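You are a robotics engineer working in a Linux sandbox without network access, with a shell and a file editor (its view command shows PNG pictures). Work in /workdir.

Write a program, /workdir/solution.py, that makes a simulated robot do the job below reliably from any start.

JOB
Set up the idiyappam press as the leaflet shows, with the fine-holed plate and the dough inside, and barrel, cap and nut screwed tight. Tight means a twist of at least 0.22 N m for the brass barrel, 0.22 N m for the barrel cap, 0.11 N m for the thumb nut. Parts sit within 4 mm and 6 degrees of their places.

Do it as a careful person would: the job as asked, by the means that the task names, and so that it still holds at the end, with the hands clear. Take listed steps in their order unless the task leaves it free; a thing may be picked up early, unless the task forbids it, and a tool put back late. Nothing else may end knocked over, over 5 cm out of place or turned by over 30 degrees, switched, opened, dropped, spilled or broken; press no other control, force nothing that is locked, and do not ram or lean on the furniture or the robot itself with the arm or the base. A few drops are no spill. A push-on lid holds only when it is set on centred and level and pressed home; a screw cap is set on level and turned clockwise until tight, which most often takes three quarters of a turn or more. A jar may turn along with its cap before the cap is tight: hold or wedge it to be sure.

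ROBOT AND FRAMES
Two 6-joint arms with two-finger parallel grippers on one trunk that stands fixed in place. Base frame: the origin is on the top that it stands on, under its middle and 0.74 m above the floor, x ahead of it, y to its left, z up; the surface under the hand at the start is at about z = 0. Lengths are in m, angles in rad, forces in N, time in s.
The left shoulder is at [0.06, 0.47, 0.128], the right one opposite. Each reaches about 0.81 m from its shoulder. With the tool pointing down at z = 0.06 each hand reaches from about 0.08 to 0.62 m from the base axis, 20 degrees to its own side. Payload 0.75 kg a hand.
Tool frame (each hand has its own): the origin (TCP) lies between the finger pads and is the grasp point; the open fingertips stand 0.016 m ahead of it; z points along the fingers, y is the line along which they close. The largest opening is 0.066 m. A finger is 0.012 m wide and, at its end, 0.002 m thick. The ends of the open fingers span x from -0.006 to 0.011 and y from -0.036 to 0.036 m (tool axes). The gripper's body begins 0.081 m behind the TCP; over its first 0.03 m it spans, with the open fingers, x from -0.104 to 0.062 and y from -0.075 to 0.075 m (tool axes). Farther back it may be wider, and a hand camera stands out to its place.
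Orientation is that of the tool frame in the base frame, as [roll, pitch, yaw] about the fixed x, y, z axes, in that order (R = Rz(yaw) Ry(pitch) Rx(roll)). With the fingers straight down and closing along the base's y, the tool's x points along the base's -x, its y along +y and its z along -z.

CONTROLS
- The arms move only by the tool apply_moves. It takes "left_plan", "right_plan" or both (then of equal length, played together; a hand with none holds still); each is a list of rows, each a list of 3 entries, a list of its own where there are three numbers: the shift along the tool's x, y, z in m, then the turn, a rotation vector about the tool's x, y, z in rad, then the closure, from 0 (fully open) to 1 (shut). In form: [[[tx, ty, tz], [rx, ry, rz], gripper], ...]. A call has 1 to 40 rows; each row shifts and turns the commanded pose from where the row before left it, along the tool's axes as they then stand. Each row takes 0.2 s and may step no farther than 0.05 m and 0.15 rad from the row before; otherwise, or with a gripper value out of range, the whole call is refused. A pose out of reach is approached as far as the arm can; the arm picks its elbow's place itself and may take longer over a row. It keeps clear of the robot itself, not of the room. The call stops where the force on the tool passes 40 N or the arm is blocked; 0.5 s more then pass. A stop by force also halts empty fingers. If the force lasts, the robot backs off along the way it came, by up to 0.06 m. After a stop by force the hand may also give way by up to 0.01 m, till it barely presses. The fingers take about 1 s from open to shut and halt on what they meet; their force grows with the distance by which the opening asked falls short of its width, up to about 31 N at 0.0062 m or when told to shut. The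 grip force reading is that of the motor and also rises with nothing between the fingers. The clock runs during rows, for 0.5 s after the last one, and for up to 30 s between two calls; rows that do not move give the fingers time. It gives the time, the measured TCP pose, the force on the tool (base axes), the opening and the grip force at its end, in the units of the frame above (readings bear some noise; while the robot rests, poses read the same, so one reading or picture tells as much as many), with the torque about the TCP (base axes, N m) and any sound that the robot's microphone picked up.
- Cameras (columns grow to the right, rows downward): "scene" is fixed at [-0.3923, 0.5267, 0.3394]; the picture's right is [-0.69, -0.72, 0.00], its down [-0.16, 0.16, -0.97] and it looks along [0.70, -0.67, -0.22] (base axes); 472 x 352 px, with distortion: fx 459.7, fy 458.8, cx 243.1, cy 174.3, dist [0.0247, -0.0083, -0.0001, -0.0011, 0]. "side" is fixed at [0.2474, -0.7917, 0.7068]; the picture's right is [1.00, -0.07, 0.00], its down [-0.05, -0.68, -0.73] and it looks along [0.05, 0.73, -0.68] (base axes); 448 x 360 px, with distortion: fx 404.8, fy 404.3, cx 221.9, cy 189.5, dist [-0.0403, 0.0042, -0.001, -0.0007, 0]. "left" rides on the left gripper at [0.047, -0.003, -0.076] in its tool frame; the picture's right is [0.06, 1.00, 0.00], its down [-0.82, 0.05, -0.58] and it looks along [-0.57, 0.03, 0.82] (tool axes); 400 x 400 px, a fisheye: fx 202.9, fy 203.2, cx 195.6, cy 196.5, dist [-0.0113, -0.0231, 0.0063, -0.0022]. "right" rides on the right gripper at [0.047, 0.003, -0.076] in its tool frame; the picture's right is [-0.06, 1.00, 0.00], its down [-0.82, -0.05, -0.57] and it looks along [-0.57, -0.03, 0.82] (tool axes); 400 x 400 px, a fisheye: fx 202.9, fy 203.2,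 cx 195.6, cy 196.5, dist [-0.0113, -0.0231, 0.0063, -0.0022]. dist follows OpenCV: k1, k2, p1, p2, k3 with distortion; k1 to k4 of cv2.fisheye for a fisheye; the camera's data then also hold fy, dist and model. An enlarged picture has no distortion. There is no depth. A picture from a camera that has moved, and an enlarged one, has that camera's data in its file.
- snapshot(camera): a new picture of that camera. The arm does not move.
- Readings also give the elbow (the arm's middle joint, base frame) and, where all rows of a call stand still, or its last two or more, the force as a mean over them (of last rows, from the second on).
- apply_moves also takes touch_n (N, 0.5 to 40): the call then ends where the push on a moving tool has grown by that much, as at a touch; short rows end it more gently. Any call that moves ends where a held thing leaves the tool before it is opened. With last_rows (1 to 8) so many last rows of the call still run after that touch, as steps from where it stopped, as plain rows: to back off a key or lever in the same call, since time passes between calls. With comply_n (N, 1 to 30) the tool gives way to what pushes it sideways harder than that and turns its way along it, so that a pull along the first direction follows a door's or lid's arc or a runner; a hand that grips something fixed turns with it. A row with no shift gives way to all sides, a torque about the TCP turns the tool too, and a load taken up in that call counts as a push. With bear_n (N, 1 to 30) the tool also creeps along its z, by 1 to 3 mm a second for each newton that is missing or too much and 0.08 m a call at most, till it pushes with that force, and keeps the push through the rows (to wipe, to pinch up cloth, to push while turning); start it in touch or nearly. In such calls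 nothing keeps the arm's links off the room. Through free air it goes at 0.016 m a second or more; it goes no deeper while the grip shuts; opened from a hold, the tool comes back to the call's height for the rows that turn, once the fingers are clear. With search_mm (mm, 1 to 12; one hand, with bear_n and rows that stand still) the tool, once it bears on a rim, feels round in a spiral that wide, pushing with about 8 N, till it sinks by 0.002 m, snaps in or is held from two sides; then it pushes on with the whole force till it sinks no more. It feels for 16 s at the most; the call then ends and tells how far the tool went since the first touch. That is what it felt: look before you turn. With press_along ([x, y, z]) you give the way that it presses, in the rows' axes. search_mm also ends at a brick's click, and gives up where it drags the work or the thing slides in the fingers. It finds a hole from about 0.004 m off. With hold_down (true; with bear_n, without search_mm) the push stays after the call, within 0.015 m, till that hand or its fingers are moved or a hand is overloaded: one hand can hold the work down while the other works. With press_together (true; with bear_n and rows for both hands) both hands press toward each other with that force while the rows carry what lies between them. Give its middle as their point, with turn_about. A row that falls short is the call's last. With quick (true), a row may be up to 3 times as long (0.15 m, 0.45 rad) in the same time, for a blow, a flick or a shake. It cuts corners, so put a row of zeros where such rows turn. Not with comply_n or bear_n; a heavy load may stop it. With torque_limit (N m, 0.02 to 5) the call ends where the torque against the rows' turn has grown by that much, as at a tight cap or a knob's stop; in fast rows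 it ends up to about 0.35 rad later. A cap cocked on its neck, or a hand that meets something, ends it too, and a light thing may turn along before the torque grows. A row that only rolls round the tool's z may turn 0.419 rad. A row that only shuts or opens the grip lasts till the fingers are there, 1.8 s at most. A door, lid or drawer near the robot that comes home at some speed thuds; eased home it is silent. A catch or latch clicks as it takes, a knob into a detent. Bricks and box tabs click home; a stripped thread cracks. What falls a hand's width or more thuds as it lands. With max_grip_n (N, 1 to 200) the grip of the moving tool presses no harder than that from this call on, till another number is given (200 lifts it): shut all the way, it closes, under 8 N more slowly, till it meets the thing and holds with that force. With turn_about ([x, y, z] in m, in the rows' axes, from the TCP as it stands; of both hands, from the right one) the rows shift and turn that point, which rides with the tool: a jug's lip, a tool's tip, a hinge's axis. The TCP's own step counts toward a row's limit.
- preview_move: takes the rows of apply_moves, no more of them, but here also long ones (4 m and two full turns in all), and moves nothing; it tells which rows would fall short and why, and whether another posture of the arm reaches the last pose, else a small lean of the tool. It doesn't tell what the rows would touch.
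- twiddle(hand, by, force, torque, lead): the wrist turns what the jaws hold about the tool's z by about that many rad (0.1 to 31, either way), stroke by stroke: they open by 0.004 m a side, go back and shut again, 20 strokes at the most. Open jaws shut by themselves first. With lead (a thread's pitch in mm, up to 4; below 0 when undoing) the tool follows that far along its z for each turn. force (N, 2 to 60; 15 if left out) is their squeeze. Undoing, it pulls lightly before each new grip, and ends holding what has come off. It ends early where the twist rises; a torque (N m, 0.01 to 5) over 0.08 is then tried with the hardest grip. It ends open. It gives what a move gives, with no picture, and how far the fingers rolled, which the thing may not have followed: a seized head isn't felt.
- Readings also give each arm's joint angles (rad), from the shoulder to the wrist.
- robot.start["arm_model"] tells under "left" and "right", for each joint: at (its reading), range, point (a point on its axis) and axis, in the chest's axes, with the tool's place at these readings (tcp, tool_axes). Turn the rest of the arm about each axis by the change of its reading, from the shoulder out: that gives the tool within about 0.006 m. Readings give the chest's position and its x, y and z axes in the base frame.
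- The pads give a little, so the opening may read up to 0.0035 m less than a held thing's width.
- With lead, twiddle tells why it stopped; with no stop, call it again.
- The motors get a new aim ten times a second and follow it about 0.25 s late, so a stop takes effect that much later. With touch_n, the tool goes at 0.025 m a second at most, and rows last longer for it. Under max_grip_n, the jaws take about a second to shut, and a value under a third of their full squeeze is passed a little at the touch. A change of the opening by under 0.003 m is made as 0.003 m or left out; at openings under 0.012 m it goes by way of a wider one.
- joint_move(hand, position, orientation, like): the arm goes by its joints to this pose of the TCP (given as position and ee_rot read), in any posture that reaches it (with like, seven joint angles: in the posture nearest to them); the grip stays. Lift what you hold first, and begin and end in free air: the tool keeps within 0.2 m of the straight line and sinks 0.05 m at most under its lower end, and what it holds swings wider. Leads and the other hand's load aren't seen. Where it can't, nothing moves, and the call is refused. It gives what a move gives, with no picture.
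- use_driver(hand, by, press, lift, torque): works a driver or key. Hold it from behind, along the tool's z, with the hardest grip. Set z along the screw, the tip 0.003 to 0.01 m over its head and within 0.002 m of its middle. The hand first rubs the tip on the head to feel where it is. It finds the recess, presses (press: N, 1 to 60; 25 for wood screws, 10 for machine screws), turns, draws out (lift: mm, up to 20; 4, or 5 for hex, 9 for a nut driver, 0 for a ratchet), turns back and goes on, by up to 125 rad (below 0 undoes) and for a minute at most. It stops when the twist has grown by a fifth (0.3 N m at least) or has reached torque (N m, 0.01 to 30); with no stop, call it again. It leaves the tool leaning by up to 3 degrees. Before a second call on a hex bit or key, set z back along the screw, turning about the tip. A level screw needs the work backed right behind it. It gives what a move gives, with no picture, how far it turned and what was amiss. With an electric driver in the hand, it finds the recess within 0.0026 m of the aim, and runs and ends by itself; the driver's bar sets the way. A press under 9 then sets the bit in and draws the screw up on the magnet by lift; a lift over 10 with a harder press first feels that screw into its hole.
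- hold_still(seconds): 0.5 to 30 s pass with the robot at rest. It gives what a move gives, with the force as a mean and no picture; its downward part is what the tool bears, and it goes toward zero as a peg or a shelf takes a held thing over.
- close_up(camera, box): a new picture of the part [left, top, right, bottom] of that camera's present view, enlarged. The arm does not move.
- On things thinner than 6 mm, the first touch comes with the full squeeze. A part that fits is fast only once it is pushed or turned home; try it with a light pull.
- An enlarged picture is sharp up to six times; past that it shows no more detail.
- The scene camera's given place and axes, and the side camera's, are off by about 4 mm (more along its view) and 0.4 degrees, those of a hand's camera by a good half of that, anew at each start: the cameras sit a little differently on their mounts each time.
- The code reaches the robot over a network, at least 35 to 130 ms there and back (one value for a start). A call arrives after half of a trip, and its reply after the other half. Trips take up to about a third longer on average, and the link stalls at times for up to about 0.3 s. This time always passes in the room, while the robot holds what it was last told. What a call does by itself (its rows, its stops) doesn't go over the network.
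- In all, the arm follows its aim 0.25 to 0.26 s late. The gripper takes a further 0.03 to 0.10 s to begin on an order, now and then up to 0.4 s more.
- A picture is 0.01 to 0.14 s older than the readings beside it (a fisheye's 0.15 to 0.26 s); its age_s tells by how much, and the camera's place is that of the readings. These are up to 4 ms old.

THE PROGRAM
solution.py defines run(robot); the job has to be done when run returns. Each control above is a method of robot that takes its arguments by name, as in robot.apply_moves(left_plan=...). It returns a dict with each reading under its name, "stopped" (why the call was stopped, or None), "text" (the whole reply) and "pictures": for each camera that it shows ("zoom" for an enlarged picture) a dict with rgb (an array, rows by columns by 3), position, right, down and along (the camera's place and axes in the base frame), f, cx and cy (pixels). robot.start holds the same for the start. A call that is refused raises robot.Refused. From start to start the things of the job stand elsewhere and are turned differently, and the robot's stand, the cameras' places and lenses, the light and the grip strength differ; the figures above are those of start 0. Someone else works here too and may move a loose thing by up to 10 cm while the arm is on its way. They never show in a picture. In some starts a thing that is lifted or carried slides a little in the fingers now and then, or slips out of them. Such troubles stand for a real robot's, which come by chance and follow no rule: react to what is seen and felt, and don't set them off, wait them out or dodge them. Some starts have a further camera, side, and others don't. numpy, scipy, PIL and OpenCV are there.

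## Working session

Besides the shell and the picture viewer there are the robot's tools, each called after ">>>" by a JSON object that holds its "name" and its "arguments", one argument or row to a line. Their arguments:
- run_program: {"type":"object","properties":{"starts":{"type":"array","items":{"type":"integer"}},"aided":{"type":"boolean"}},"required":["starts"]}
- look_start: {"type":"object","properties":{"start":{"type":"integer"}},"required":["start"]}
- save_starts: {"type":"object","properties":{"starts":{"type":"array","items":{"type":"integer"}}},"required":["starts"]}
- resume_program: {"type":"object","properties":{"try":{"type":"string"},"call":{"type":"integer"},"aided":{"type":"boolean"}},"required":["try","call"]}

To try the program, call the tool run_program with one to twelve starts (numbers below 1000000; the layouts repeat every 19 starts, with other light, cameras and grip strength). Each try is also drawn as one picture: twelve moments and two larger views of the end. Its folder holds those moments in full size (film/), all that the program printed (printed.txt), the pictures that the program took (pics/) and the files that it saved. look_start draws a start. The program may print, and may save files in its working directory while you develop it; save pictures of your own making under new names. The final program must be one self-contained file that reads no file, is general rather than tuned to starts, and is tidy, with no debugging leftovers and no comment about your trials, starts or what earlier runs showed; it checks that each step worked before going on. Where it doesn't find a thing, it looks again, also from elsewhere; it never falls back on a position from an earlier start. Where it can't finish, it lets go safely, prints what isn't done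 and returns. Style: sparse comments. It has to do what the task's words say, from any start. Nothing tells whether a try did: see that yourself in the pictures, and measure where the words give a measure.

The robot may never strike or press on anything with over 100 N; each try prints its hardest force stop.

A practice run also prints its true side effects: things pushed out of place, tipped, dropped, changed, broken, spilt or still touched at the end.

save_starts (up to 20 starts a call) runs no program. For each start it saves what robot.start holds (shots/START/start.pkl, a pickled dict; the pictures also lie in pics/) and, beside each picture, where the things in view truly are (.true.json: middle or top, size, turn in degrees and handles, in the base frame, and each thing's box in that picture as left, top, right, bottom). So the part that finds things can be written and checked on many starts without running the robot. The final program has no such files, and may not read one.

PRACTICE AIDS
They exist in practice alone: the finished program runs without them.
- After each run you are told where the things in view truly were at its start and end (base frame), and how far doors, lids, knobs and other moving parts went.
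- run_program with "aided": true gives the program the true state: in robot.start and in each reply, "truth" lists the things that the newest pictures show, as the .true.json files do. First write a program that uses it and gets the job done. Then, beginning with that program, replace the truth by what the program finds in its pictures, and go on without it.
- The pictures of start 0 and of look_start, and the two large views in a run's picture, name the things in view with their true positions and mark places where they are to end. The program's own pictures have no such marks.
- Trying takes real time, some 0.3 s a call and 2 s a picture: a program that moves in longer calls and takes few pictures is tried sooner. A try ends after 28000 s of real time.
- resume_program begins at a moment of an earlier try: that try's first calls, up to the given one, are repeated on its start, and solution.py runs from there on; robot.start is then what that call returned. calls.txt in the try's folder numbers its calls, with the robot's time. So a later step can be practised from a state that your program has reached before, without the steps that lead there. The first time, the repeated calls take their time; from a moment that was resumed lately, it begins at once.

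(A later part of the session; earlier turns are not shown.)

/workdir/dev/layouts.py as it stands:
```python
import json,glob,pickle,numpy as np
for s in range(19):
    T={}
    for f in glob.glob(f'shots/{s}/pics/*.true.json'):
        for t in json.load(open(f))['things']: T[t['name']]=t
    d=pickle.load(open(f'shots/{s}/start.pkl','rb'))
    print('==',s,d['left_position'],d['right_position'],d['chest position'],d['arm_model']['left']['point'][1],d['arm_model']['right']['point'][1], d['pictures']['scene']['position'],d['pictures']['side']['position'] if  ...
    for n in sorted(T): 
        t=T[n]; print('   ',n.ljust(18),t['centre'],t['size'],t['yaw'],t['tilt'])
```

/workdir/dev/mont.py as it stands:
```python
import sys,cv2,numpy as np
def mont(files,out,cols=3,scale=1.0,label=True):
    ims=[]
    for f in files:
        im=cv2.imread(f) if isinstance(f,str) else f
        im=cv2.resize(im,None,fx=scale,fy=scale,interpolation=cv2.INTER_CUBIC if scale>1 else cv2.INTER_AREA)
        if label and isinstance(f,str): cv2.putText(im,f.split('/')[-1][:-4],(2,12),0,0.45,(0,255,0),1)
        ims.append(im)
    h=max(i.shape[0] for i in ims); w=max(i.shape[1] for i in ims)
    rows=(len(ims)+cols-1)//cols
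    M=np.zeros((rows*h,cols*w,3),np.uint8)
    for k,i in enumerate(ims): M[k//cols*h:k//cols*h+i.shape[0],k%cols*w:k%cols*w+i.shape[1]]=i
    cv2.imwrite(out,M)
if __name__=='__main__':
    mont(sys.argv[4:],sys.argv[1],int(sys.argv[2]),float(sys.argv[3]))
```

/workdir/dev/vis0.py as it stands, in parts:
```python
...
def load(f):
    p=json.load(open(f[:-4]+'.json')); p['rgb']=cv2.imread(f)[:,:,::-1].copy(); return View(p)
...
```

```bash
cd /workdir && cat dev/t6.py && cat solution.py && python3 dev/layouts.py
```

```text
exec(open('/workdir/dev/vis0.py').read())
import kin0
from scipy.optimize import least_squares
D,out=pickle.load(open('/workdir/dev/cal005.pkl','rb'))
def qof(o):
    q=kin0.readq(o['r'],o['h']); q2=[kin0.ik(o['h'],o['Tr'],f) for f in (0,1)]
    return q
def grav(h,q):
    s=kin0.SG[h]; a2=q[1]+0.196; a3=q[1]+q[2]; T=kin0.fk(h,q); rad=np.array([np.cos(s*q[0]),np.sin(s*q[0]),0]); tz=T[:3,2]
    F=rot_z(s*q[0])@rot_y(a3); ax4=F[:,2]*s; ax5=(F@rot_z(s*q[3]))[:,1]
    t=np.cross(tz*0.08*1.0,-UP*9.8)
    g3=0.3*np.sin(a3)*9.8*1.5+t@F[:,1]; g2=g3+0.306*np.sin(a2)*9.8*2.3
    return np.array([0,g2,g3,t@ax4,t@ax5,0])
for run in('005_start0','005_start8'):
  for h in('left','right'):
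    O=[o for o in out if o['run']==run and o['h']==h and o['q']>0.64]
    print('==',run,h,len(O))
    for name,mask in(('off+mount','om'),('off+flex+mount','ofm'),('off+flex','of'),('off+flex+mount+base','ofmb'),('mount+base','mb')):
        def res(x,raw=False):
            R=[]
            for o in O:
                q=qof(o); dq=x[:6]*('o' in mask)+x[6:12]*grav(h,q)*('f' in mask)
                T=kin0.fk(h,q+dq)@inverse(kin0.fk(h,q))@o['Tr']; M=nudge(o['M'],x[12:18]*('m' in mask))
                W=nudge(o['W'],np.r_[x[18:20],0,0,0,x[20]]); 
                if 'b' in mask: W=nudge(W,np.r_[0,0,x[21:24],0])
                e=gap(inverse(T@M)@W,o['T'])
                if raw: R.append(np.r_[o['C'][:3,:3]@e[:3]*1e3,np.degrees(o['C'][:3,:3]@e[3:])])
                else:
                    C=np.linalg.inv(o['H'])*4+np.diag([0.0003**2]*3+[0.002**2]*3); R.append(np.linalg.solve(np.linalg.cholesky(C),e))
            if raw: return np.array(R)
            return np.r_[np.concatenate(R),x/np.r_[[0.05]*6,[0.02]*6,[0.003]*3,[0.01]*3,0.0005,0.0005,0.01,0.01,0.02,0.02]]
        s=least_squares(res,np.zeros(24),loss='soft_l1',x_scale=0.01); x=s.x
        print(name,round(s.cost,1),'rms',np.round(np.sqrt((res(x,True)**2).mean(0)),2),'\n    off',np.round(np.degrees(x[:6]),2),'flex',np.round(np.degrees(x[6:12]),2),'mount',np.round(x[12:15]*1e3,1),np.round(np.degrees(x[15:18]),2),'base',np.round(x[21]*1e3,1),np.round(np.degrees(x[22:24]),2))
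    print('given mount',O[0]['M'][:3,3]*1e3)
import sys; sys.path.insert(0,'/workdir/dev')
from kin0 import *
def box_for(p,Tc,c,rad):
    d=(c-Tc[:3,3])@Tc[:3,:3]; u=np.cross(d,[0,1,0]); u/=np.linalg.norm(u); w=np.cross(d,u); w/=np.linalg.norm(w)
    uv=fish(p,d+rad*np.array([u,-u,w,-w])); lo=np.clip(uv.min(0),0,390); hi=np.clip(uv.max(0),10,400)
    return [int(lo[0]),int(lo[1]),int(hi[0]),int(hi[1])]
def run(robot):
    robot=Log(robot)
    try: go(robot)
    finally: robot.save()
def go(robot):
    tr={t['name']:t for t in robot.start['truth']}
    A={h:Arm0(robot,h) for h in SG}
    park={h:pose([0.3,-0.5*SG[h],0.24],ry(np.pi)) for h in SG}
    M={h:inv(readT(robot.start,h))@camT(robot.start['pictures'][h]) for h in SG}
    for h in SG: A[h].joint(park[h])
    for h in SG:
        a=A[h]; a.joint(pose([0.3,-0.6*SG[h],0.10],ry(np.pi+0.4)))
        for g in (0,0.3,0.6,0.85,0):
            a.g=g; a.play([a.cmd]*5); w=a.r[h+'_gripper_width']
            robot.close_up(camera=h,box=[0,0,400,400])
            robot.close_up(camera=h,box=[100,130,300,330])
            for s in(-1,1): robot.close_up(camera=h,box=[int(196+s*w*1000-30),150,int(196+s*w*1000+30),210])
        a.joint(park[h])
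    for h,names in(('right',[('press stand',0.06,0.045),('barrel cap',0.012,0.04),('brass plunger',0.05,0.06),('brass plunger',0.09,0.02),('cross handle',0.008,0.075),('cross handle',0.008,0.02),('thumb nut',0.01,0.025)]),('left',[('fine-holed plate',0.026,0.035),('dough roll',0.025,0.06),('brass barrel',0.03,0.06),('plate rest',0.01,0.13)])):
        a=A[h]; pic=robot.start['pictures'][h]
        for name,z,rad in names:
            c=np.r_[tr[name]['centre'][:2],z]; az=np.arctan2(*(c-shoulder(h))[1::-1]); n=0
            for yaw,tilt,dist in((0,0,0.1),(2.1,0.25,0.11),(-2.1,0.25,0.11),(1.0,0.6,0.12),(-1.0,0.6,0.12),(0,0.8,0.14),(0,-0.7,0.14),(3.0,-0.5,0.12)):
                R=rz(az+yaw*(tilt>0))@ry(np.pi-tilt)@rz(0 if tilt>0 else yaw)
                dist=max(dist,rad*1.3)
                T=pose(c-R@[0.035,0,dist-0.04],R); 
                T[2,3]=max(T[2,3],0.125 if name in('brass plunger','barrel cap','press stand') else 0.085)
                q=ik(h,T)
                if q is None or abs(q[0])>1.28 or q[4]>2.1 or q[4]<0.2 or q[2]<0.3 or abs(q[5])>2.95 or T[0,3]>0.5: continue
                up=lambda T:pose(np.r_[T[:2,3],max(T[2,3],0.16)],T[:3,:3])
                if ik(h,up(T)) is None: continue
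                a.line(up(a.cmd)); a.joint(up(T)); a.line(T,still=2); n+=1
                robot.close_up(camera=h,box=box_for(pic,readT(a.r,h)@M[h],c,rad+0.008)); robot.log[-1][1]['name']=name
            print(name,n)
        a.line(up(a.cmd)); a.joint(park[h])
== 0 [0.3466, 0.0634, 0.2279] [0.2927, -0.1981, 0.2983] [0.0001, -0.0001, 0.1279] [0.06, 0.47, 0.0] [0.06, -0.47, 0.0] [-0.3923  0.5267  0.3394] [ 0.2474 -0.7917  0.7068]
    barrel cap         [0.287, -0.397, 0.012] [0.057, 0.057, 0.024] 59.0 0
    brass barrel       [0.24, 0.124, 0.029] [0.063, 0.063, 0.08] 37.0 97
    brass plunger      [0.253, -0.29, 0.053] [0.041, 0.041, 0.105] 158.0 0
    cross handle       [0.437, -0.178, 0.008] [0.14, 0.024, 0.016] -89.0 0
    dough roll         [0.211, 0.283, 0.027] [0.039, 0.039, 0.045] -58.0 0
    fine-holed plate   [0.416, 0.177, 0.026] [0.046, 0.046, 0.008] -92.0 0
    leaflet            [0.645, -0.022, 0.133] [0.42, 0.193, 0.265] -84.0 0
    plate rest         [0.416, 0.177, 0.011] [0.235, 0.06, 0.022] -92.0 0
    press stand        [0.288, -0.08, 0.036] [0.16, 0.16, 0.072] -119.0 0
    slotted plate      [0.413, 0.097, 0.026] [0.046, 0.046, 0.008] -62.0 0
    star plate         [0.418, 0.257, 0.026] [0.046, 0.046, 0.008] -92.0 0
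    steel saucer       [0.211, 0.283, 0.006] [0.096, 0.094, 0.011] -58.0 0
    thumb nut          [0.536, -0.312, 0.01] [0.028, 0.028, 0.019] -102.0 0
== 1 [0.3331, 0.1147, 0.2545] [0.3245, -0.1376, 0.2647] [-0.0001, -0.0001, 0.1279] [0.06, 0.47, 0.0] [0.06, -0.47, 0.0] [-0.9881  1.6256  0.9276] [0.0169 0.5178 0.9356]
    barrel cap         [0.238, -0.411, 0.012] [0.057, 0.057, 0.024] -152.0 0
    brass barrel       [0.515, 0.313, 0.029] [0.063, 0.063, 0.08] 51.0 97
    brass plunger      [0.461, 0.099, 0.053] [0.041, 0.041, 0.105] -152.0 0
    cross handle       [0.54, -0.328, 0.008] [0.14, 0.024, 0.016] 70.0 0
    dough roll         [0.285, 0.378, 0.027] [0.039, 0.039, 0.045] -96.0 0
    fine-holed plate   [0.404, 0.346, 0.026] [0.046, 0.046, 0.008] -96.0 0
    leaflet            [0.625, -0.017, 0.133] [0.42, 0.193, 0.265] -95.0 0
    plate rest         [0.404, 0.346, 0.011] [0.235, 0.06, 0.022] -96.0 0
    press stand        [0.233, 0.105, 0.036] [0.16, 0.16, 0.072] -73.0 0
    slotted plate      [0.397, 0.266, 0.026] [0.046, 0.046, 0.008] -66.0 0
    star plate         [0.412, 0.425, 0.026] [0.046, 0.046, 0.008] -96.0 0
    steel saucer       [0.285, 0.378, 0.006] [0.096, 0.094, 0.011] -96.0 0
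    thumb nut          [0.289, -0.076, 0.01] [0.028, 0.028, 0.019] 165.0 0
== 2 [0.2882, 0.0109, 0.2283] [0.3553, -0.368, 0.2519] [-0.0002, -0.0001, 0.1278] [0.06, 0.47, 0.0] [0.06, -0.47, 0.0] [ 0.0633 -0.9541  0.4269] [-0.7092 -1.0317  1.1805]
    barrel cap         [0.275, -0.251, 0.012] [0.057, 0.057, 0.024] 115.0 0
    brass barrel       [0.212, 0.076, 0.029] [0.063, 0.063, 0.08] -26.0 97
    brass plunger      [0.287, -0.439, 0.053] [0.041, 0.041, 0.105] -50.0 0
    cross handle       [0.397, -0.256, 0.008] [0.14, 0.024, 0.016] 31.0 0
    dough roll         [0.198, 0.242, 0.027] [0.039, 0.039, 0.045] -80.0 0
    fine-holed plate   [0.407, 0.162, 0.026] [0.046, 0.046, 0.008] -88.0 0
    leaflet            [0.607, -0.139, 0.133] [0.42, 0.193, 0.265] -91.0 0
    plate rest         [0.407, 0.162, 0.011] [0.235, 0.06, 0.022] -88.0 0
    press stand        [0.267, -0.09, 0.036] [0.16, 0.16, 0.072] -107.0 0
    slotted plate      [0.41, 0.082, 0.026] [0.046, 0.046, 0.008] -58.0 0
    star plate         [0.405, 0.242, 0.026] [0.046, 0.046, 0.008] -88.0 0
    steel saucer       [0.198, 0.242, 0.006] [0.096, 0.094, 0.011] -80.0 0
    thumb nut          [0.464, -0.418, 0.01] [0.028, 0.028, 0.019] 174.0 0
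== 3 [0.3384, 0.0992, 0.2296] [0.2784, -0.218, 0.2971] [-0.0, -0.0, 0.1278] [0.06, 0.47, 0.0] [0.06, -0.47, 0.0] [-0.4401  0.6093  0.4693] [-0.6419 -0.9124  1.3101]
    barrel cap         [0.454, -0.296, 0.012] [0.057, 0.057, 0.024] 75.0 0
    brass barrel       [0.361, 0.04, 0.029] [0.063, 0.063, 0.08] -73.0 97
    brass plunger      [0.048, -0.143, 0.053] [0.041, 0.041, 0.105] 7.0 0
    cross handle       [0.183, -0.249, 0.008] [0.14, 0.024, 0.016] 179.0 0
    dough roll         [0.16, 0.316, 0.027] [0.039, 0.039, 0.045] -105.0 0
    fine-holed plate   [0.307, 0.287, 0.026] [0.046, 0.046, 0.008] -88.0 0
    leaflet            [0.563, 0.057, 0.133] [0.42, 0.193, 0.265] -90.0 0
    plate rest         [0.307, 0.287, 0.011] [0.235, 0.06, 0.022] -88.0 0
    press stand        [0.181, 0.004, 0.036] [0.16, 0.16, 0.072] 160.0 0
    slotted plate      [0.31, 0.207, 0.026] [0.046, 0.046, 0.008] -58.0 0
    star plate         [0.305, 0.367, 0.026] [0.046, 0.046, 0.008] -88.0 0
    steel saucer       [0.16, 0.316, 0.006] [0.096, 0.094, 0.011] -105.0 0
    thumb nut          [0.129, -0.158, 0.01] [0.028, 0.028, 0.019] -92.0 0
== 4 [0.314, 0.1602, 0.2306] [0.3135, -0.1617, 0.2781] [-0.0, -0.0002, 0.1281] [0.06, 0.47, 0.0] [0.06, -0.47, 0.0] [-0.2571 -0.6221  0.4246] [-0.2559  0.5342  0.7114]
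    barrel cap         [0.366, -0.195, 0.012] [0.057, 0.057, 0.024] 124.0 0
    brass barrel       [0.073, 0.209, 0.04] [0.063, 0.063, 0.08] -71.0 0
    brass plunger      [0.121, -0.147, 0.053] [0.041, 0.041, 0.105] 55.0 0
    cross handle       [0.186, -0.241, 0.008] [0.14, 0.024, 0.016] -150.0 0
    dough roll         [0.246, 0.365, 0.027] [0.039, 0.039, 0.045] -91.0 0
    fine-holed plate   [0.366, 0.3, 0.026] [0.046, 0.046, 0.008] -93.0 0
    leaflet            [0.546, -0.04, 0.133] [0.42, 0.193, 0.265] -94.0 0
    plate rest         [0.366, 0.3, 0.011] [0.235, 0.06, 0.022] -93.0 0
    press stand        [0.234, 0.031, 0.036] [0.16, 0.16, 0.072] 131.0 0
    slotted plate      [0.361, 0.22, 0.026] [0.046, 0.046, 0.008] -63.0 0
    star plate         [0.37, 0.38, 0.026] [0.046, 0.046, 0.008] -93.0 0
    steel saucer       [0.246, 0.365, 0.006] [0.096, 0.094, 0.011] -91.0 0
    thumb nut          [0.085, -0.069, 0.01] [0.028, 0.028, 0.019] 110.0 0
== 5 [0.3335, 0.1142, 0.2301] [0.355, -0.2197, 0.2307] [0.0, 0.0001, 0.1279] [0.06, 0.47, 0.0] [0.06, -0.47, 0.0] [-0.3996 -0.6491  0.4031] [-0.6892 -0.7406  1.3758]
    barrel cap         [0.123, -0.202, 0.012] [0.057, 0.057, 0.024] -44.0 0
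    brass barrel       [0.228, 0.213, 0.029] [0.063, 0.063, 0.08] 169.0 97
    brass plunger      [0.206, -0.243, 0.053] [0.041, 0.041, 0.105] -116.0 0
    cross handle       [0.338, -0.206, 0.008] [0.14, 0.024, 0.016] 82.0 0
    dough roll         [0.074, 0.281, 0.027] [0.039, 0.039, 0.045] -120.0 0
    fine-holed plate   [0.35, 0.253, 0.026] [0.046, 0.046, 0.008] -92.0 0
    leaflet            [0.523, -0.032, 0.133] [0.42, 0.193, 0.265] -96.0 0
    plate rest         [0.35, 0.253, 0.011] [0.235, 0.06, 0.022] -92.0 0
    press stand        [0.188, 0.008, 0.036] [0.16, 0.16, 0.072] 114.0 0
    slotted plate      [0.347, 0.173, 0.026] [0.046, 0.046, 0.008] -62.0 0
    star plate         [0.353, 0.333, 0.026] [0.046, 0.046, 0.008] -92.0 0
    steel saucer       [0.074, 0.281, 0.006] [0.096, 0.094, 0.011] -120.0 0
    thumb nut          [0.355, -0.057, 0.01] [0.028, 0.028, 0.019] 155.0 0
== 6 [0.2871, 0.0235, 0.2293] [0.2957, -0.2957, 0.3169] [0.0001, -0.0, 0.1279] [0.06, 0.47, 0.0] [0.06, -0.47, 0.0] [-0.2693  0.6502  0.4829] [-0.5831 -1.0581  1.2668]
    barrel cap         [0.195, -0.331, 0.012] [0.057, 0.057, 0.024] -96.0 0
    brass barrel       [0.149, 0.047, 0.029] [0.063, 0.063, 0.08] -1.0 97
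    brass plunger      [0.138, -0.225, 0.053] [0.041, 0.041, 0.105] -68.0 0
    cross handle       [0.363, -0.087, 0.008] [0.14, 0.024, 0.016] 94.0 0
    dough roll         [0.075, 0.196, 0.027] [0.039, 0.039, 0.045] -117.0 0
    fine-holed plate   [0.299, 0.145, 0.026] [0.046, 0.046, 0.008] -90.0 0
    leaflet            [0.541, -0.122, 0.133] [0.42, 0.193, 0.265] -85.0 0
    plate rest         [0.299, 0.145, 0.011] [0.235, 0.06, 0.022] -90.0 0
    press stand        [0.223, -0.086, 0.036] [0.16, 0.16, 0.072] 87.0 0
    slotted plate      [0.298, 0.065, 0.026] [0.046, 0.046, 0.008] -60.0 0
    star plate         [0.299, 0.225, 0.026] [0.046, 0.046, 0.008] -90.0 0
    steel saucer       [0.075, 0.196, 0.006] [0.096, 0.094, 0.011] -117.0 0
    thumb nut          [0.384, -0.344, 0.01] [0.028, 0.028, 0.019] -144.0 0
== 7 [0.3969, 0.4699, 0.3044] [0.3161, -0.3556, 0.31] [-0.0, -0.0002, 0.128] [0.06, 0.47, 0.0] [0.06, -0.47, 0.0] [-0.4002 -1.0553  0.6862] [-0.2461 -0.3625  0.9799]
    barrel cap         [0.12, -0.225, 0.012] [0.057, 0.057, 0.024] -154.0 0
    brass barrel       [0.166, 0.106, 0.029] [0.063, 0.063, 0.08] 108.0 97
    brass plunger      [0.226, -0.235, 0.053] [0.041, 0.041, 0.105] -1.0 0
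    cross handle       [0.315, -0.368, 0.008] [0.14, 0.024, 0.016] -18.0 0
    dough roll         [0.175, 0.282, 0.027] [0.039, 0.039, 0.045] -60.0 0
    fine-holed plate   [0.319, 0.229, 0.026] [0.046, 0.046, 0.008] -90.0 0
    leaflet            [0.53, -0.175, 0.133] [0.42, 0.193, 0.265] -95.0 0
    plate rest         [0.319, 0.229, 0.011] [0.235, 0.06, 0.022] -90.0 0
    press stand        [0.16, -0.055, 0.036] [0.16, 0.16, 0.072] -97.0 0
    slotted plate      [0.319, 0.149, 0.026] [0.046, 0.046, 0.008] -60.0 0
    star plate         [0.32, 0.309, 0.026] [0.046, 0.046, 0.008] -90.0 0
    steel canister     [0.59, 0.52, 0.068] [0.112, 0.112, 0.135] -76.0 0
    steel saucer       [0.175, 0.282, 0.006] [0.096, 0.094, 0.011] -60.0 0
    thumb nut          [0.301, 0.024, 0.01] [0.028, 0.028, 0.019] -8.0 0
== 8 [0.3233, 0.1411, 0.2297] [0.307, -0.1741, 0.2654] [0.0001, 0.0001, 0.1281] [0.06, 0.47, 0.0] [0.06, -0.47, 0.0] [0.0981 1.2375 0.455 ] [-0.2196  0.6436  0.6547]
    barrel cap         [0.221, -0.139, 0.012] [0.057, 0.057, 0.024] -87.0 0
    brass barrel       [0.162, 0.207, 0.029] [0.063, 0.063, 0.08] 140.0 97
    brass plunger      [0.425, -0.114, 0.053] [0.041, 0.041, 0.105] -34.0 0
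    cross handle       [0.212, -0.331, 0.008] [0.14, 0.024, 0.016] -32.0 0
    dough roll         [0.265, 0.39, 0.027] [0.039, 0.039, 0.045] -75.0 0
    fine-holed plate   [0.406, 0.279, 0.026] [0.046, 0.046, 0.008] -93.0 0
    leaflet            [0.615, 0.096, 0.133] [0.42, 0.193, 0.265] -94.0 0
    plate rest         [0.406, 0.279, 0.011] [0.235, 0.06, 0.022] -93.0 0
    press stand        [0.276, 0.011, 0.036] [0.16, 0.16, 0.072] -102.0 0
    slotted plate      [0.401, 0.199, 0.026] [0.046, 0.046, 0.008] -63.0 0
    star plate         [0.41, 0.359, 0.026] [0.046, 0.046, 0.008] -93.0 0
    steel saucer       [0.265, 0.39, 0.006] [0.096, 0.094, 0.011] -75.0 0
    thumb nut          [0.361, -0.242, 0.01] [0.028, 0.028, 0.019] 86.0 0
== 9 [0.3309, 0.1217, 0.23] [0.3328, -0.1156, 0.2298] [-0.0001, 0.0001, 0.1281] [0.06, 0.47, 0.0] [0.06, -0.47, 0.0] [-0.4262  0.5023  0.3929] [-0.4235  0.6232  0.9847]
    barrel cap         [0.203, -0.221, 0.012] [0.057, 0.057, 0.024] 19.0 0
    brass barrel       [0.341, -0.018, 0.029] [0.063, 0.063, 0.08] -50.0 97
    brass plunger      [0.459, -0.371, 0.053] [0.041, 0.041, 0.105] -97.0 0
    cross handle       [0.295, -0.099, 0.008] [0.14, 0.024, 0.016] 2.0 0
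    dough roll         [0.287, 0.21, 0.027] [0.039, 0.039, 0.045] -91.0 0
    fine-holed plate   [0.409, 0.255, 0.026] [0.046, 0.046, 0.008] -84.0 0
    leaflet            [0.596, -0.093, 0.133] [0.42, 0.193, 0.265] -87.0 0
    plate rest         [0.409, 0.255, 0.011] [0.235, 0.06, 0.022] -84.0 0
    press stand        [0.162, 0.047, 0.036] [0.16, 0.16, 0.072] -76.0 0
    slotted plate      [0.418, 0.176, 0.026] [0.046, 0.046, 0.008] -54.0 0
    star plate         [0.4, 0.335, 0.026] [0.046, 0.046, 0.008] -84.0 0
    steel saucer       [0.287, 0.21, 0.006] [0.096, 0.094, 0.011] -91.0 0
    thumb nut          [0.349, -0.409, 0.01] [0.028, 0.028, 0.019] -14.0 0
== 10 [0.3966, 0.4703, 0.266] [0.3884, -0.4499, 0.2714] [0.0001, -0.0, 0.1281] [0.06, 0.47, 0.0] [0.06, -0.47, 0.0] [-0.2573  1.2222  0.6632] [-0.3885 -0.5573  0.8528]
    barrel cap         [0.074, -0.127, 0.012] [0.057, 0.057, 0.024] 30.0 0
    brass barrel       [0.11, 0.077, 0.029] [0.063, 0.063, 0.08] -167.0 97
    brass plunger      [0.035, -0.298, 0.053] [0.041, 0.041, 0.105] 178.0 0
    cross handle       [0.217, -0.359, 0.008] [0.14, 0.024, 0.016] -175.0 0
    dough roll         [0.059, 0.225, 0.027] [0.039, 0.039, 0.045] -61.0 0
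    fine-holed plate   [0.279, 0.178, 0.026] [0.046, 0.046, 0.008] -90.0 0
    plate rest         [0.279, 0.178, 0.011] [0.235, 0.06, 0.022] -90.0 0
    press stand        [0.229, -0.105, 0.036] [0.16, 0.16, 0.072] -178.0 0
    star plate         [0.279, 0.258, 0.026] [0.046, 0.046, 0.008] -90.0 0
    steel canister     [0.54, 0.52, 0.068] [0.112, 0.112, 0.135] -76.0 0
    thumb nut          [0.262, -0.271, 0.01] [0.028, 0.028, 0.019] 148.0 0
== 11 [0.3514, 0.2258, 0.2299] [0.3403, -0.0914, 0.2287] [0.0001, 0.0, 0.128] [0.06, 0.47, 0.0] [0.06, -0.47, 0.0] [ 0.4001 -0.8065  0.3225] [-0.2535 -0.596   0.6251]
    barrel cap         [0.153, -0.124, 0.012] [0.057, 0.057, 0.024] 37.0 0
    brass barrel       [0.229, 0.203, 0.029] [0.063, 0.063, 0.08] 162.0 97
    brass plunger      [0.143, -0.321, 0.053] [0.041, 0.041, 0.105] -7.0 0
    cross handle       [0.334, -0.183, 0.008] [0.14, 0.024, 0.016] -3.0 0
    dough roll         [0.159, 0.341, 0.027] [0.039, 0.039, 0.045] -84.0 0
    fine-holed plate   [0.354, 0.24, 0.026] [0.046, 0.046, 0.008] -94.0 0
    leaflet            [0.524, 0.072, 0.133] [0.42, 0.193, 0.265] -84.0 0
    plate rest         [0.354, 0.24, 0.011] [0.235, 0.06, 0.022] -94.0 0
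    press stand        [0.199, 0.04, 0.036] [0.16, 0.16, 0.072] -77.0 0
    slotted plate      [0.348, 0.161, 0.026] [0.046, 0.046, 0.008] -64.0 0
    star plate         [0.359, 0.32, 0.026] [0.046, 0.046, 0.008] -94.0 0
    steel saucer       [0.159, 0.341, 0.006] [0.096, 0.094, 0.011] -84.0 0
    thumb nut          [0.23, -0.13, 0.01] [0.028, 0.028, 0.019] -14.0 0
== 12 [0.2882, 0.0129, 0.229] [0.3138, -0.2762, 0.2953] [-0.0001, 0.0001, 0.1279] [0.06, 0.47, 0.0] [0.06, -0.47, 0.0] [-0.4607  0.5901  0.4633] [-0.2365 -0.4513  0.9131]
    barrel cap         [0.36, -0.338, 0.012] [0.057, 0.057, 0.024] 42.0 0
    brass barrel       [0.181, 0.082, 0.029] [0.063, 0.063, 0.08] 9.0 97
    brass plunger      [0.191, -0.254, 0.053] [0.041, 0.041, 0.105] -81.0 0
    cross handle       [0.331, -0.227, 0.008] [0.14, 0.024, 0.016] 175.0 0
    dough roll         [0.081, 0.272, 0.027] [0.039, 0.039, 0.045] -108.0 0
    fine-holed plate   [0.327, 0.138, 0.026] [0.046, 0.046, 0.008] -86.0 0
    leaflet            [0.534, -0.151, 0.133] [0.42, 0.193, 0.265] -87.0 0
    plate rest         [0.327, 0.138, 0.011] [0.235, 0.06, 0.022] -86.0 0
    press stand        [0.258, -0.102, 0.036] [0.16, 0.16, 0.072] 91.0 0
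    slotted plate      [0.333, 0.058, 0.026] [0.046, 0.046, 0.008] -56.0 0
    star plate         [0.32, 0.217, 0.026] [0.046, 0.046, 0.008] -86.0 0
    steel saucer       [0.081, 0.272, 0.006] [0.096, 0.094, 0.011] -108.0 0
    thumb nut          [0.098, -0.281, 0.01] [0.028, 0.028, 0.019] -91.0 0
== 13 [0.3454, 0.0681, 0.2282] [0.3551, -0.2185, 0.23] [0.0001, -0.0, 0.128] [0.06, 0.47, 0.0] [0.06, -0.47, 0.0] [ 0.1088 -1.0095  0.3563] [-0.4204  0.72    0.8668]
    barrel cap         [0.439, -0.116, 0.012] [0.057, 0.057, 0.024] 104.0 0
    brass barrel       [0.317, 0.143, 0.029] [0.063, 0.063, 0.08] 3.0 97
    brass plunger      [0.264, -0.483, 0.053] [0.041, 0.041, 0.105] -143.0 0
    cross handle       [0.251, -0.258, 0.008] [0.14, 0.024, 0.016] 27.0 0
    dough roll         [0.242, 0.265, 0.027] [0.039, 0.039, 0.045] -88.0 0
    fine-holed plate   [0.429, 0.246, 0.026] [0.046, 0.046, 0.008] -101.0 0
    leaflet            [0.648, -0.165, 0.133] [0.42, 0.193, 0.265] -91.0 0
    plate rest         [0.429, 0.246, 0.011] [0.235, 0.06, 0.022] -101.0 0
    press stand        [0.258, -0.046, 0.036] [0.16, 0.16, 0.072] -74.0 0
    slotted plate      [0.413, 0.167, 0.026] [0.046, 0.046, 0.008] -71.0 0
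    star plate         [0.445, 0.324, 0.026] [0.046, 0.046, 0.008] -101.0 0
    steel saucer       [0.242, 0.265, 0.006] [0.096, 0.094, 0.011] -88.0 0
    thumb nut          [0.321, -0.351, 0.01] [0.028, 0.028, 0.019] 44.0 0
== 14 [0.3436, 0.0771, 0.229] [0.2892, -0.203, 0.2781] [-0.0002, -0.0, 0.1279] [0.06, 0.47, 0.0] [0.06, -0.47, 0.0] [ 0.5658 -0.8651  0.3689] [-0.1187  0.8634  1.1664]
    barrel cap         [0.279, -0.21, 0.012] [0.057, 0.057, 0.024] -177.0 0
    brass barrel       [0.405, 0.472, 0.029] [0.063, 0.063, 0.08] 75.0 97
    brass plunger      [0.439, -0.252, 0.053] [0.041, 0.041, 0.105] 102.0 0
    cross handle       [0.434, -0.355, 0.008] [0.14, 0.024, 0.016] -155.0 0
    dough roll         [0.272, 0.248, 0.027] [0.039, 0.039, 0.045] -72.0 0
    fine-holed plate   [0.464, 0.237, 0.026] [0.046, 0.046, 0.008] -83.0 0
    leaflet            [0.657, -0.039, 0.133] [0.42, 0.193, 0.265] -91.0 0
    plate rest         [0.464, 0.237, 0.011] [0.235, 0.06, 0.022] -83.0 0
    press stand        [0.287, 0.013, 0.036] [0.16, 0.16, 0.072] 94.0 0
    slotted plate      [0.473, 0.157, 0.026] [0.046, 0.046, 0.008] -53.0 0
    star plate         [0.454, 0.316, 0.026] [0.046, 0.046, 0.008] -83.0 0
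    steel saucer       [0.272, 0.248, 0.006] [0.096, 0.094, 0.011] -72.0 0
    thumb nut          [0.251, -0.389, 0.01] [0.028, 0.028, 0.019] -164.0 0
== 15 [0.2882, 0.0045, 0.2292] [0.3642, -0.3216, 0.2588] [-0.0, -0.0001, 0.128] [0.06, 0.47, 0.0] [0.06, -0.47, 0.0] [-0.5086 -0.5982  0.4227] [-0.1514 -0.4511  0.9124]
    barrel cap         [0.08, -0.259, 0.012] [0.057, 0.057, 0.024] -73.0 0
    brass barrel       [0.125, 0.122, 0.029] [0.063, 0.063, 0.08] -6.0 97
    brass plunger      [0.185, -0.215, 0.053] [0.041, 0.041, 0.105] 26.0 0
    cross handle       [0.258, -0.302, 0.008] [0.14, 0.024, 0.016] 99.0 0
    dough roll         [0.102, 0.309, 0.027] [0.039, 0.039, 0.045] -110.0 0
    fine-holed plate   [0.292, 0.232, 0.026] [0.046, 0.046, 0.008] -105.0 0
    leaflet            [0.494, -0.085, 0.133] [0.42, 0.193, 0.265] -92.0 0
    plate rest         [0.292, 0.232, 0.011] [0.235, 0.06, 0.022] -105.0 0
    press stand        [0.186, -0.031, 0.036] [0.16, 0.16, 0.072] 105.0 0
    slotted plate      [0.272, 0.154, 0.026] [0.046, 0.046, 0.008] -75.0 0
    star plate         [0.313, 0.309, 0.026] [0.046, 0.046, 0.008] -105.0 0
    steel saucer       [0.102, 0.309, 0.006] [0.096, 0.094, 0.011] -110.0 0
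    thumb nut          [-0.006, -0.356, 0.01] [0.028, 0.028, 0.019] 56.0 0
== 16 [0.3471, 0.0602, 0.229] [0.2803, -0.2154, 0.3067] [-0.0, -0.0002, 0.1279] [0.06, 0.47, 0.0] [0.06, -0.47, 0.0] [0.0555 0.7542 0.4416] [-0.5257  1.1712  0.9584]
    barrel cap         [0.253, -0.395, 0.012] [0.057, 0.057, 0.024] 25.0 0
    brass barrel       [0.25, 0.134, 0.029] [0.063, 0.063, 0.08] 35.0 97
    brass plunger      [0.393, -0.31, 0.053] [0.041, 0.041, 0.105] 36.0 0
    cross handle       [0.118, -0.108, 0.008] [0.14, 0.024, 0.016] -78.0 0
    dough roll         [0.246, 0.287, 0.027] [0.039, 0.039, 0.045] -100.0 0
    fine-holed plate   [0.446, 0.208, 0.026] [0.046, 0.046, 0.008] -81.0 0
    leaflet            [0.612, -0.13, 0.133] [0.42, 0.193, 0.265] -90.0 0
    plate rest         [0.446, 0.208, 0.011] [0.235, 0.06, 0.022] -81.0 0
    press stand        [0.326, -0.054, 0.036] [0.16, 0.16, 0.072] 3.0 0
    slotted plate      [0.459, 0.129, 0.026] [0.046, 0.046, 0.008] -51.0 0
    star plate         [0.433, 0.287, 0.026] [0.046, 0.046, 0.008] -81.0 0
    steel saucer       [0.246, 0.287, 0.006] [0.096, 0.094, 0.011] -100.0 0
    thumb nut          [0.403, -0.181, 0.01] [0.028, 0.028, 0.019] -147.0 0
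== 17 [0.3386, 0.0962, 0.2568] [0.3275, -0.1311, 0.2302] [0.0, 0.0001, 0.128] [0.06, 0.47, 0.0] [0.06, -0.47, 0.0] [ 0.3143 -0.9188  0.4128] [-0.1445 -0.9191  1.0027]
    barrel cap         [0.362, -0.386, 0.012] [0.057, 0.057, 0.024] -137.0 0
    brass barrel       [0.166, 0.192, 0.029] [0.063, 0.063, 0.08] -47.0 97
    brass plunger      [0.371, -0.292, 0.053] [0.041, 0.041, 0.105] 175.0 0
    cross handle       [0.411, -0.172, 0.008] [0.14, 0.024, 0.016] 51.0 0
    dough roll         [0.215, 0.354, 0.027] [0.039, 0.039, 0.045] -69.0 0
    fine-holed plate   [0.428, 0.301, 0.026] [0.046, 0.046, 0.008] -103.0 0
    leaflet            [0.647, -0.049, 0.133] [0.42, 0.193, 0.265] -88.0 0
    plate rest         [0.428, 0.301, 0.011] [0.235, 0.06, 0.022] -103.0 0
    press stand        [0.332, 0.069, 0.036] [0.16, 0.16, 0.072] -104.0 0
    slotted plate      [0.41, 0.223, 0.026] [0.046, 0.046, 0.008] -73.0 0
    star plate         [0.446, 0.379, 0.026] [0.046, 0.046, 0.008] -103.0 0
    steel saucer       [0.215, 0.354, 0.006] [0.096, 0.094, 0.011] -69.0 0
    thumb nut          [0.184, -0.182, 0.01] [0.028, 0.028, 0.019] 48.0 0
== 18 [0.3479, 0.0567, 0.2286] [0.3292, -0.2568, 0.2564] [0.0001, -0.0, 0.128] [0.06, 0.47, 0.0] [0.06, -0.47, 0.0] [ 0.0262 -0.8601  0.3666] [-0.1695  0.6931  1.1107]
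    barrel cap         [0.192, -0.242, 0.012] [0.057, 0.057, 0.024] 115.0 0
    brass barrel       [0.261, 0.197, 0.029] [0.063, 0.063, 0.08] -164.0 97
    brass plunger      [0.158, -0.037, 0.053] [0.041, 0.041, 0.105] 67.0 0
    cross handle       [0.395, -0.316, 0.008] [0.14, 0.024, 0.016] 89.0 0
    dough roll         [0.276, 0.32, 0.027] [0.039, 0.039, 0.045] -111.0 0
    fine-holed plate   [0.434, 0.298, 0.026] [0.046, 0.046, 0.008] -89.0 0
    leaflet            [0.641, -0.019, 0.133] [0.42, 0.193, 0.265] -86.0 0
    plate rest         [0.434, 0.298, 0.011] [0.235, 0.06, 0.022] -89.0 0
    press stand        [0.39, -0.024, 0.036] [0.16, 0.16, 0.072] -55.0 0
    slotted plate      [0.435, 0.218, 0.026] [0.046, 0.046, 0.008] -59.0 0
    star plate         [0.432, 0.378, 0.026] [0.046, 0.046, 0.008] -89.0 0
    steel saucer       [0.276, 0.32, 0.006] [0.096, 0.094, 0.011] -111.0 0
    thumb nut          [0.467, -0.172, 0.01] [0.028, 0.028, 0.019] -89.0 0
```

View /workdir/start0/pics/000_side.png

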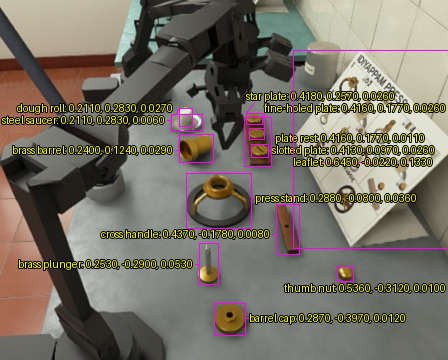

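View /workdir/start0/pics/000_scene.png

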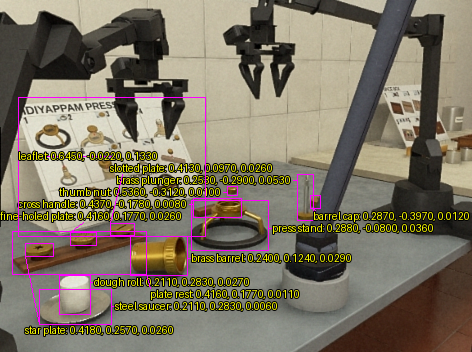

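```bash
cd /workdir && ls runs/007_start0 runs/007_start0/pics | head -120; cat dev/t8.py; python3 - <<'E'
import pickle
s=pickle.load(open('shots/0/start.pkl','rb'))
print(s.keys()); print(s['text'][:3000])
E
```

```text
runs/007_start0:
calls.txt
film
film.png
log.pkl
pics
printed.txt
solution.py

runs/007_start0/pics:
000_left.json
000_left.png
000_right.json
000_right.png
000_scene.json
000_scene.png
000_side.json
000_side.png
006_zoom.json
006_zoom.png
007_zoom.json
007_zoom.png
008_zoom.json
008_zoom.png
009_zoom.json
009_zoom.png
012_zoom.json
012_zoom.png
013_zoom.json
013_zoom.png
014_zoom.json
014_zoom.png
015_zoom.json
015_zoom.png
017_zoom.json
017_zoom.png
018_zoom.json
018_zoom.png
019_zoom.json
019_zoom.png
020_zoom.json
020_zoom.png
022_zoom.json
022_zoom.png
023_zoom.json
023_zoom.png
024_zoom.json
024_zoom.png
025_zoom.json
025_zoom.png
028_zoom.json
028_zoom.png
029_zoom.json
029_zoom.png
030_zoom.json
030_zoom.png
031_zoom.json
031_zoom.png
036_zoom.json
036_zoom.png
037_zoom.json
037_zoom.png
038_zoom.json
038_zoom.png
039_zoom.json
039_zoom.png
041_zoom.json
041_zoom.png
042_zoom.json
042_zoom.png
043_zoom.json
043_zoom.png
044_zoom.json
044_zoom.png
046_zoom.json
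046_zoom.png
047_zoom.json
047_zoom.png
048_zoom.json
048_zoom.png
049_zoom.json
049_zoom.png
052_zoom.json
052_zoom.png
053_zoom.json
053_zoom.png
054_zoom.json
054_zoom.png
055_zoom.json
055_zoom.png
057_zoom.json
057_zoom.png
058_zoom.json
058_zoom.png
059_zoom.json
059_zoom.png
060_zoom.json
060_zoom.png
067_zoom.json
067_zoom.png
072_zoom.json
072_zoom.png
077_zoom.json
077_zoom.png
082_zoom.json
082_zoom.png
087_zoom.json
087_zoom.png
091_zoom.json
091_zoom.png
096_zoom.json
096_zoom.png
102_zoom.json
102_zoom.png
107_zoom.json
107_zoom.png
112_zoom.json
112_zoom.png
117_zoom.json
117_zoom.png
exec(open('/workdir/dev/vis0.py').read())
import kin0
from scipy.optimize import least_squares
run='007_start0'; L=pickle.load(open(f'/workdir/runs/{run}/log.pkl','rb')); V={}
for n,k,r in L:
    if n=='apply_moves': last=r
    if n=='close_up' and 'name' not in k:
        h=k['camera']; f=r['pictures']['zoom']['file']; v=load(f'/workdir/runs/{run}/pics/'+f); v.M=inverse(kin0.readT(last,h))@v.T; v.width=last[h+'_gripper_width']; v.hand=h; V[int(f[:3])]=v
pts={'A':{8:(184,15),9:(190,61),14:(180,5),15:(191,40),19:(182,2),20:(192,23),24:(193,3),25:(189,13)},
'B':{8:(203,128),9:(161,168),14:(193,126),15:(168,157),19:(186,126),20:(175,145),24:(191,130),25:(178,137)},
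'C':{8:(98,193),9:(262,241),14:(106,196),15:(251,233),19:(124,199),20:(237,224),24:(149,204),25:(221,217)},
"A'":{8:(166,13),14:(161,3),24:(171,2),15:(210,40),20:(211,23),25:(210,13)}}
wide={'D inner end':{6:((128,279),(262,283)),12:((141,279),(252,283)),17:((160,279),(236,283))},
 'knee':{6:((113,196),(284,203)),12:((131,196),(263,203)),17:((155,196),(241,202))},
 'bulge top':{6:((78,195),(312,206)),12:((108,195),(284,205))},
 'bulge out':{6:((40,232),(345,238)),12:((81,232),(310,238)),17:((121,232),(275,238))},
 'bulge far out':{12:((3,225),(374,238)),17:((45,225),(341,235)),22:((77,225),(314,232))},
 'base in':{6:((87,323),(297,323)),12:((120,323),(270,323)),17:((144,323),(249,323))}}
if __name__=='__main__':
  print([(k,v.width,np.round(v.M[:3,3]*1e3,1)) for k,v in V.items()][::4])
  def tri(obs,dm):
    def res(x): return np.concatenate([(V[k].project(apply(inverse(shifted(V[k].M,dm)),[[x[0],s*(V[k].width/2+x[1]),x[2]]]))[0]-uv) for k,s,uv in obs])
    s=least_squares(res,[0,0,0.0]); return s.x*1e3,np.sqrt(2*s.cost/len(obs))
  for dm in ([-2.6,1.0,3.4],[-2.6,1.3,2.1],[-2.6,1.6,2.1]):
    print(dm)
    for n,p in pts.items(): print(n,*tri([(k,-1 if k in(8,14,19,24) else 1,uv) for k,uv in p.items()],np.array(dm)*1e-3))
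  for n,p in wide.items(): print(n,*tri([(k,s,u) for k,uv in p.items() for s,u in zip((-1,1),uv)],np.array(dm)*1e-3))
dict_keys(['stopped', 'text', 'time_s', 'left_position', 'left_ee_rot', 'left_ft_force', 'left_moment', 'left_gripper_width', 'left_grip_force', 'left_joint angles', 'left_elbow', 'right_position', 'right_ee_rot', 'right_ft_force', 'right_moment', 'right_gripper_width', 'right_grip_force', 'right_joint angles', 'right_elbow', 'chest position', 'chest axes', 'pictures', 'arm_model'])
time_s: 0.0
left_position: [0.3466, 0.0634, 0.2279]
left_ee_rot: [3.128, -0.011, 3.136]
left_ft_force: [-0.9, 0.6, 0.1]
left_moment: [0.0, 0.0, 0.0]
left_gripper_width: 0.0659
left_grip_force: 0.1
left_joint angles: [0.956, 0.567, 0.0, 0.738, 0.0, 1.854, 0.951]
left_elbow: [0.182, 0.297, 0.3488]
right_position: [0.2927, -0.1981, 0.2983]
right_ee_rot: [-3.131, -0.009, -3.138]
right_ft_force: [-0.3, 0.7, 0.1]
right_moment: [-0.02, -0.03, -0.03]
right_gripper_width: 0.0659
right_grip_force: 0.1
right_joint angles: [0.862, 0.033, 0.0, 1.295, 0.002, 1.827, 0.859]
right_elbow: [0.1048, -0.4171, 0.426]
chest position: [0.0001, -0.0001, 0.1279]
chest axes: [[1.0, 0.0, 0.0], [0.0, 1.0, 0.0], [0.0, 0.0, 1.0]]
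```

```bash
cd /workdir && P=runs/007_start0/pics; python3 dev/mont.py /tmp/m.png 3 1.3 $P/006_zoom.png $P/007_zoom.png $P/008_zoom.png $P/022_zoom.png $P/023_zoom.png $P/024_zoom.png; python3 dev/mont.py /tmp/m2.png 2 2 $P/000_left.png $P/000_right.png
```

```text
(no output)
```

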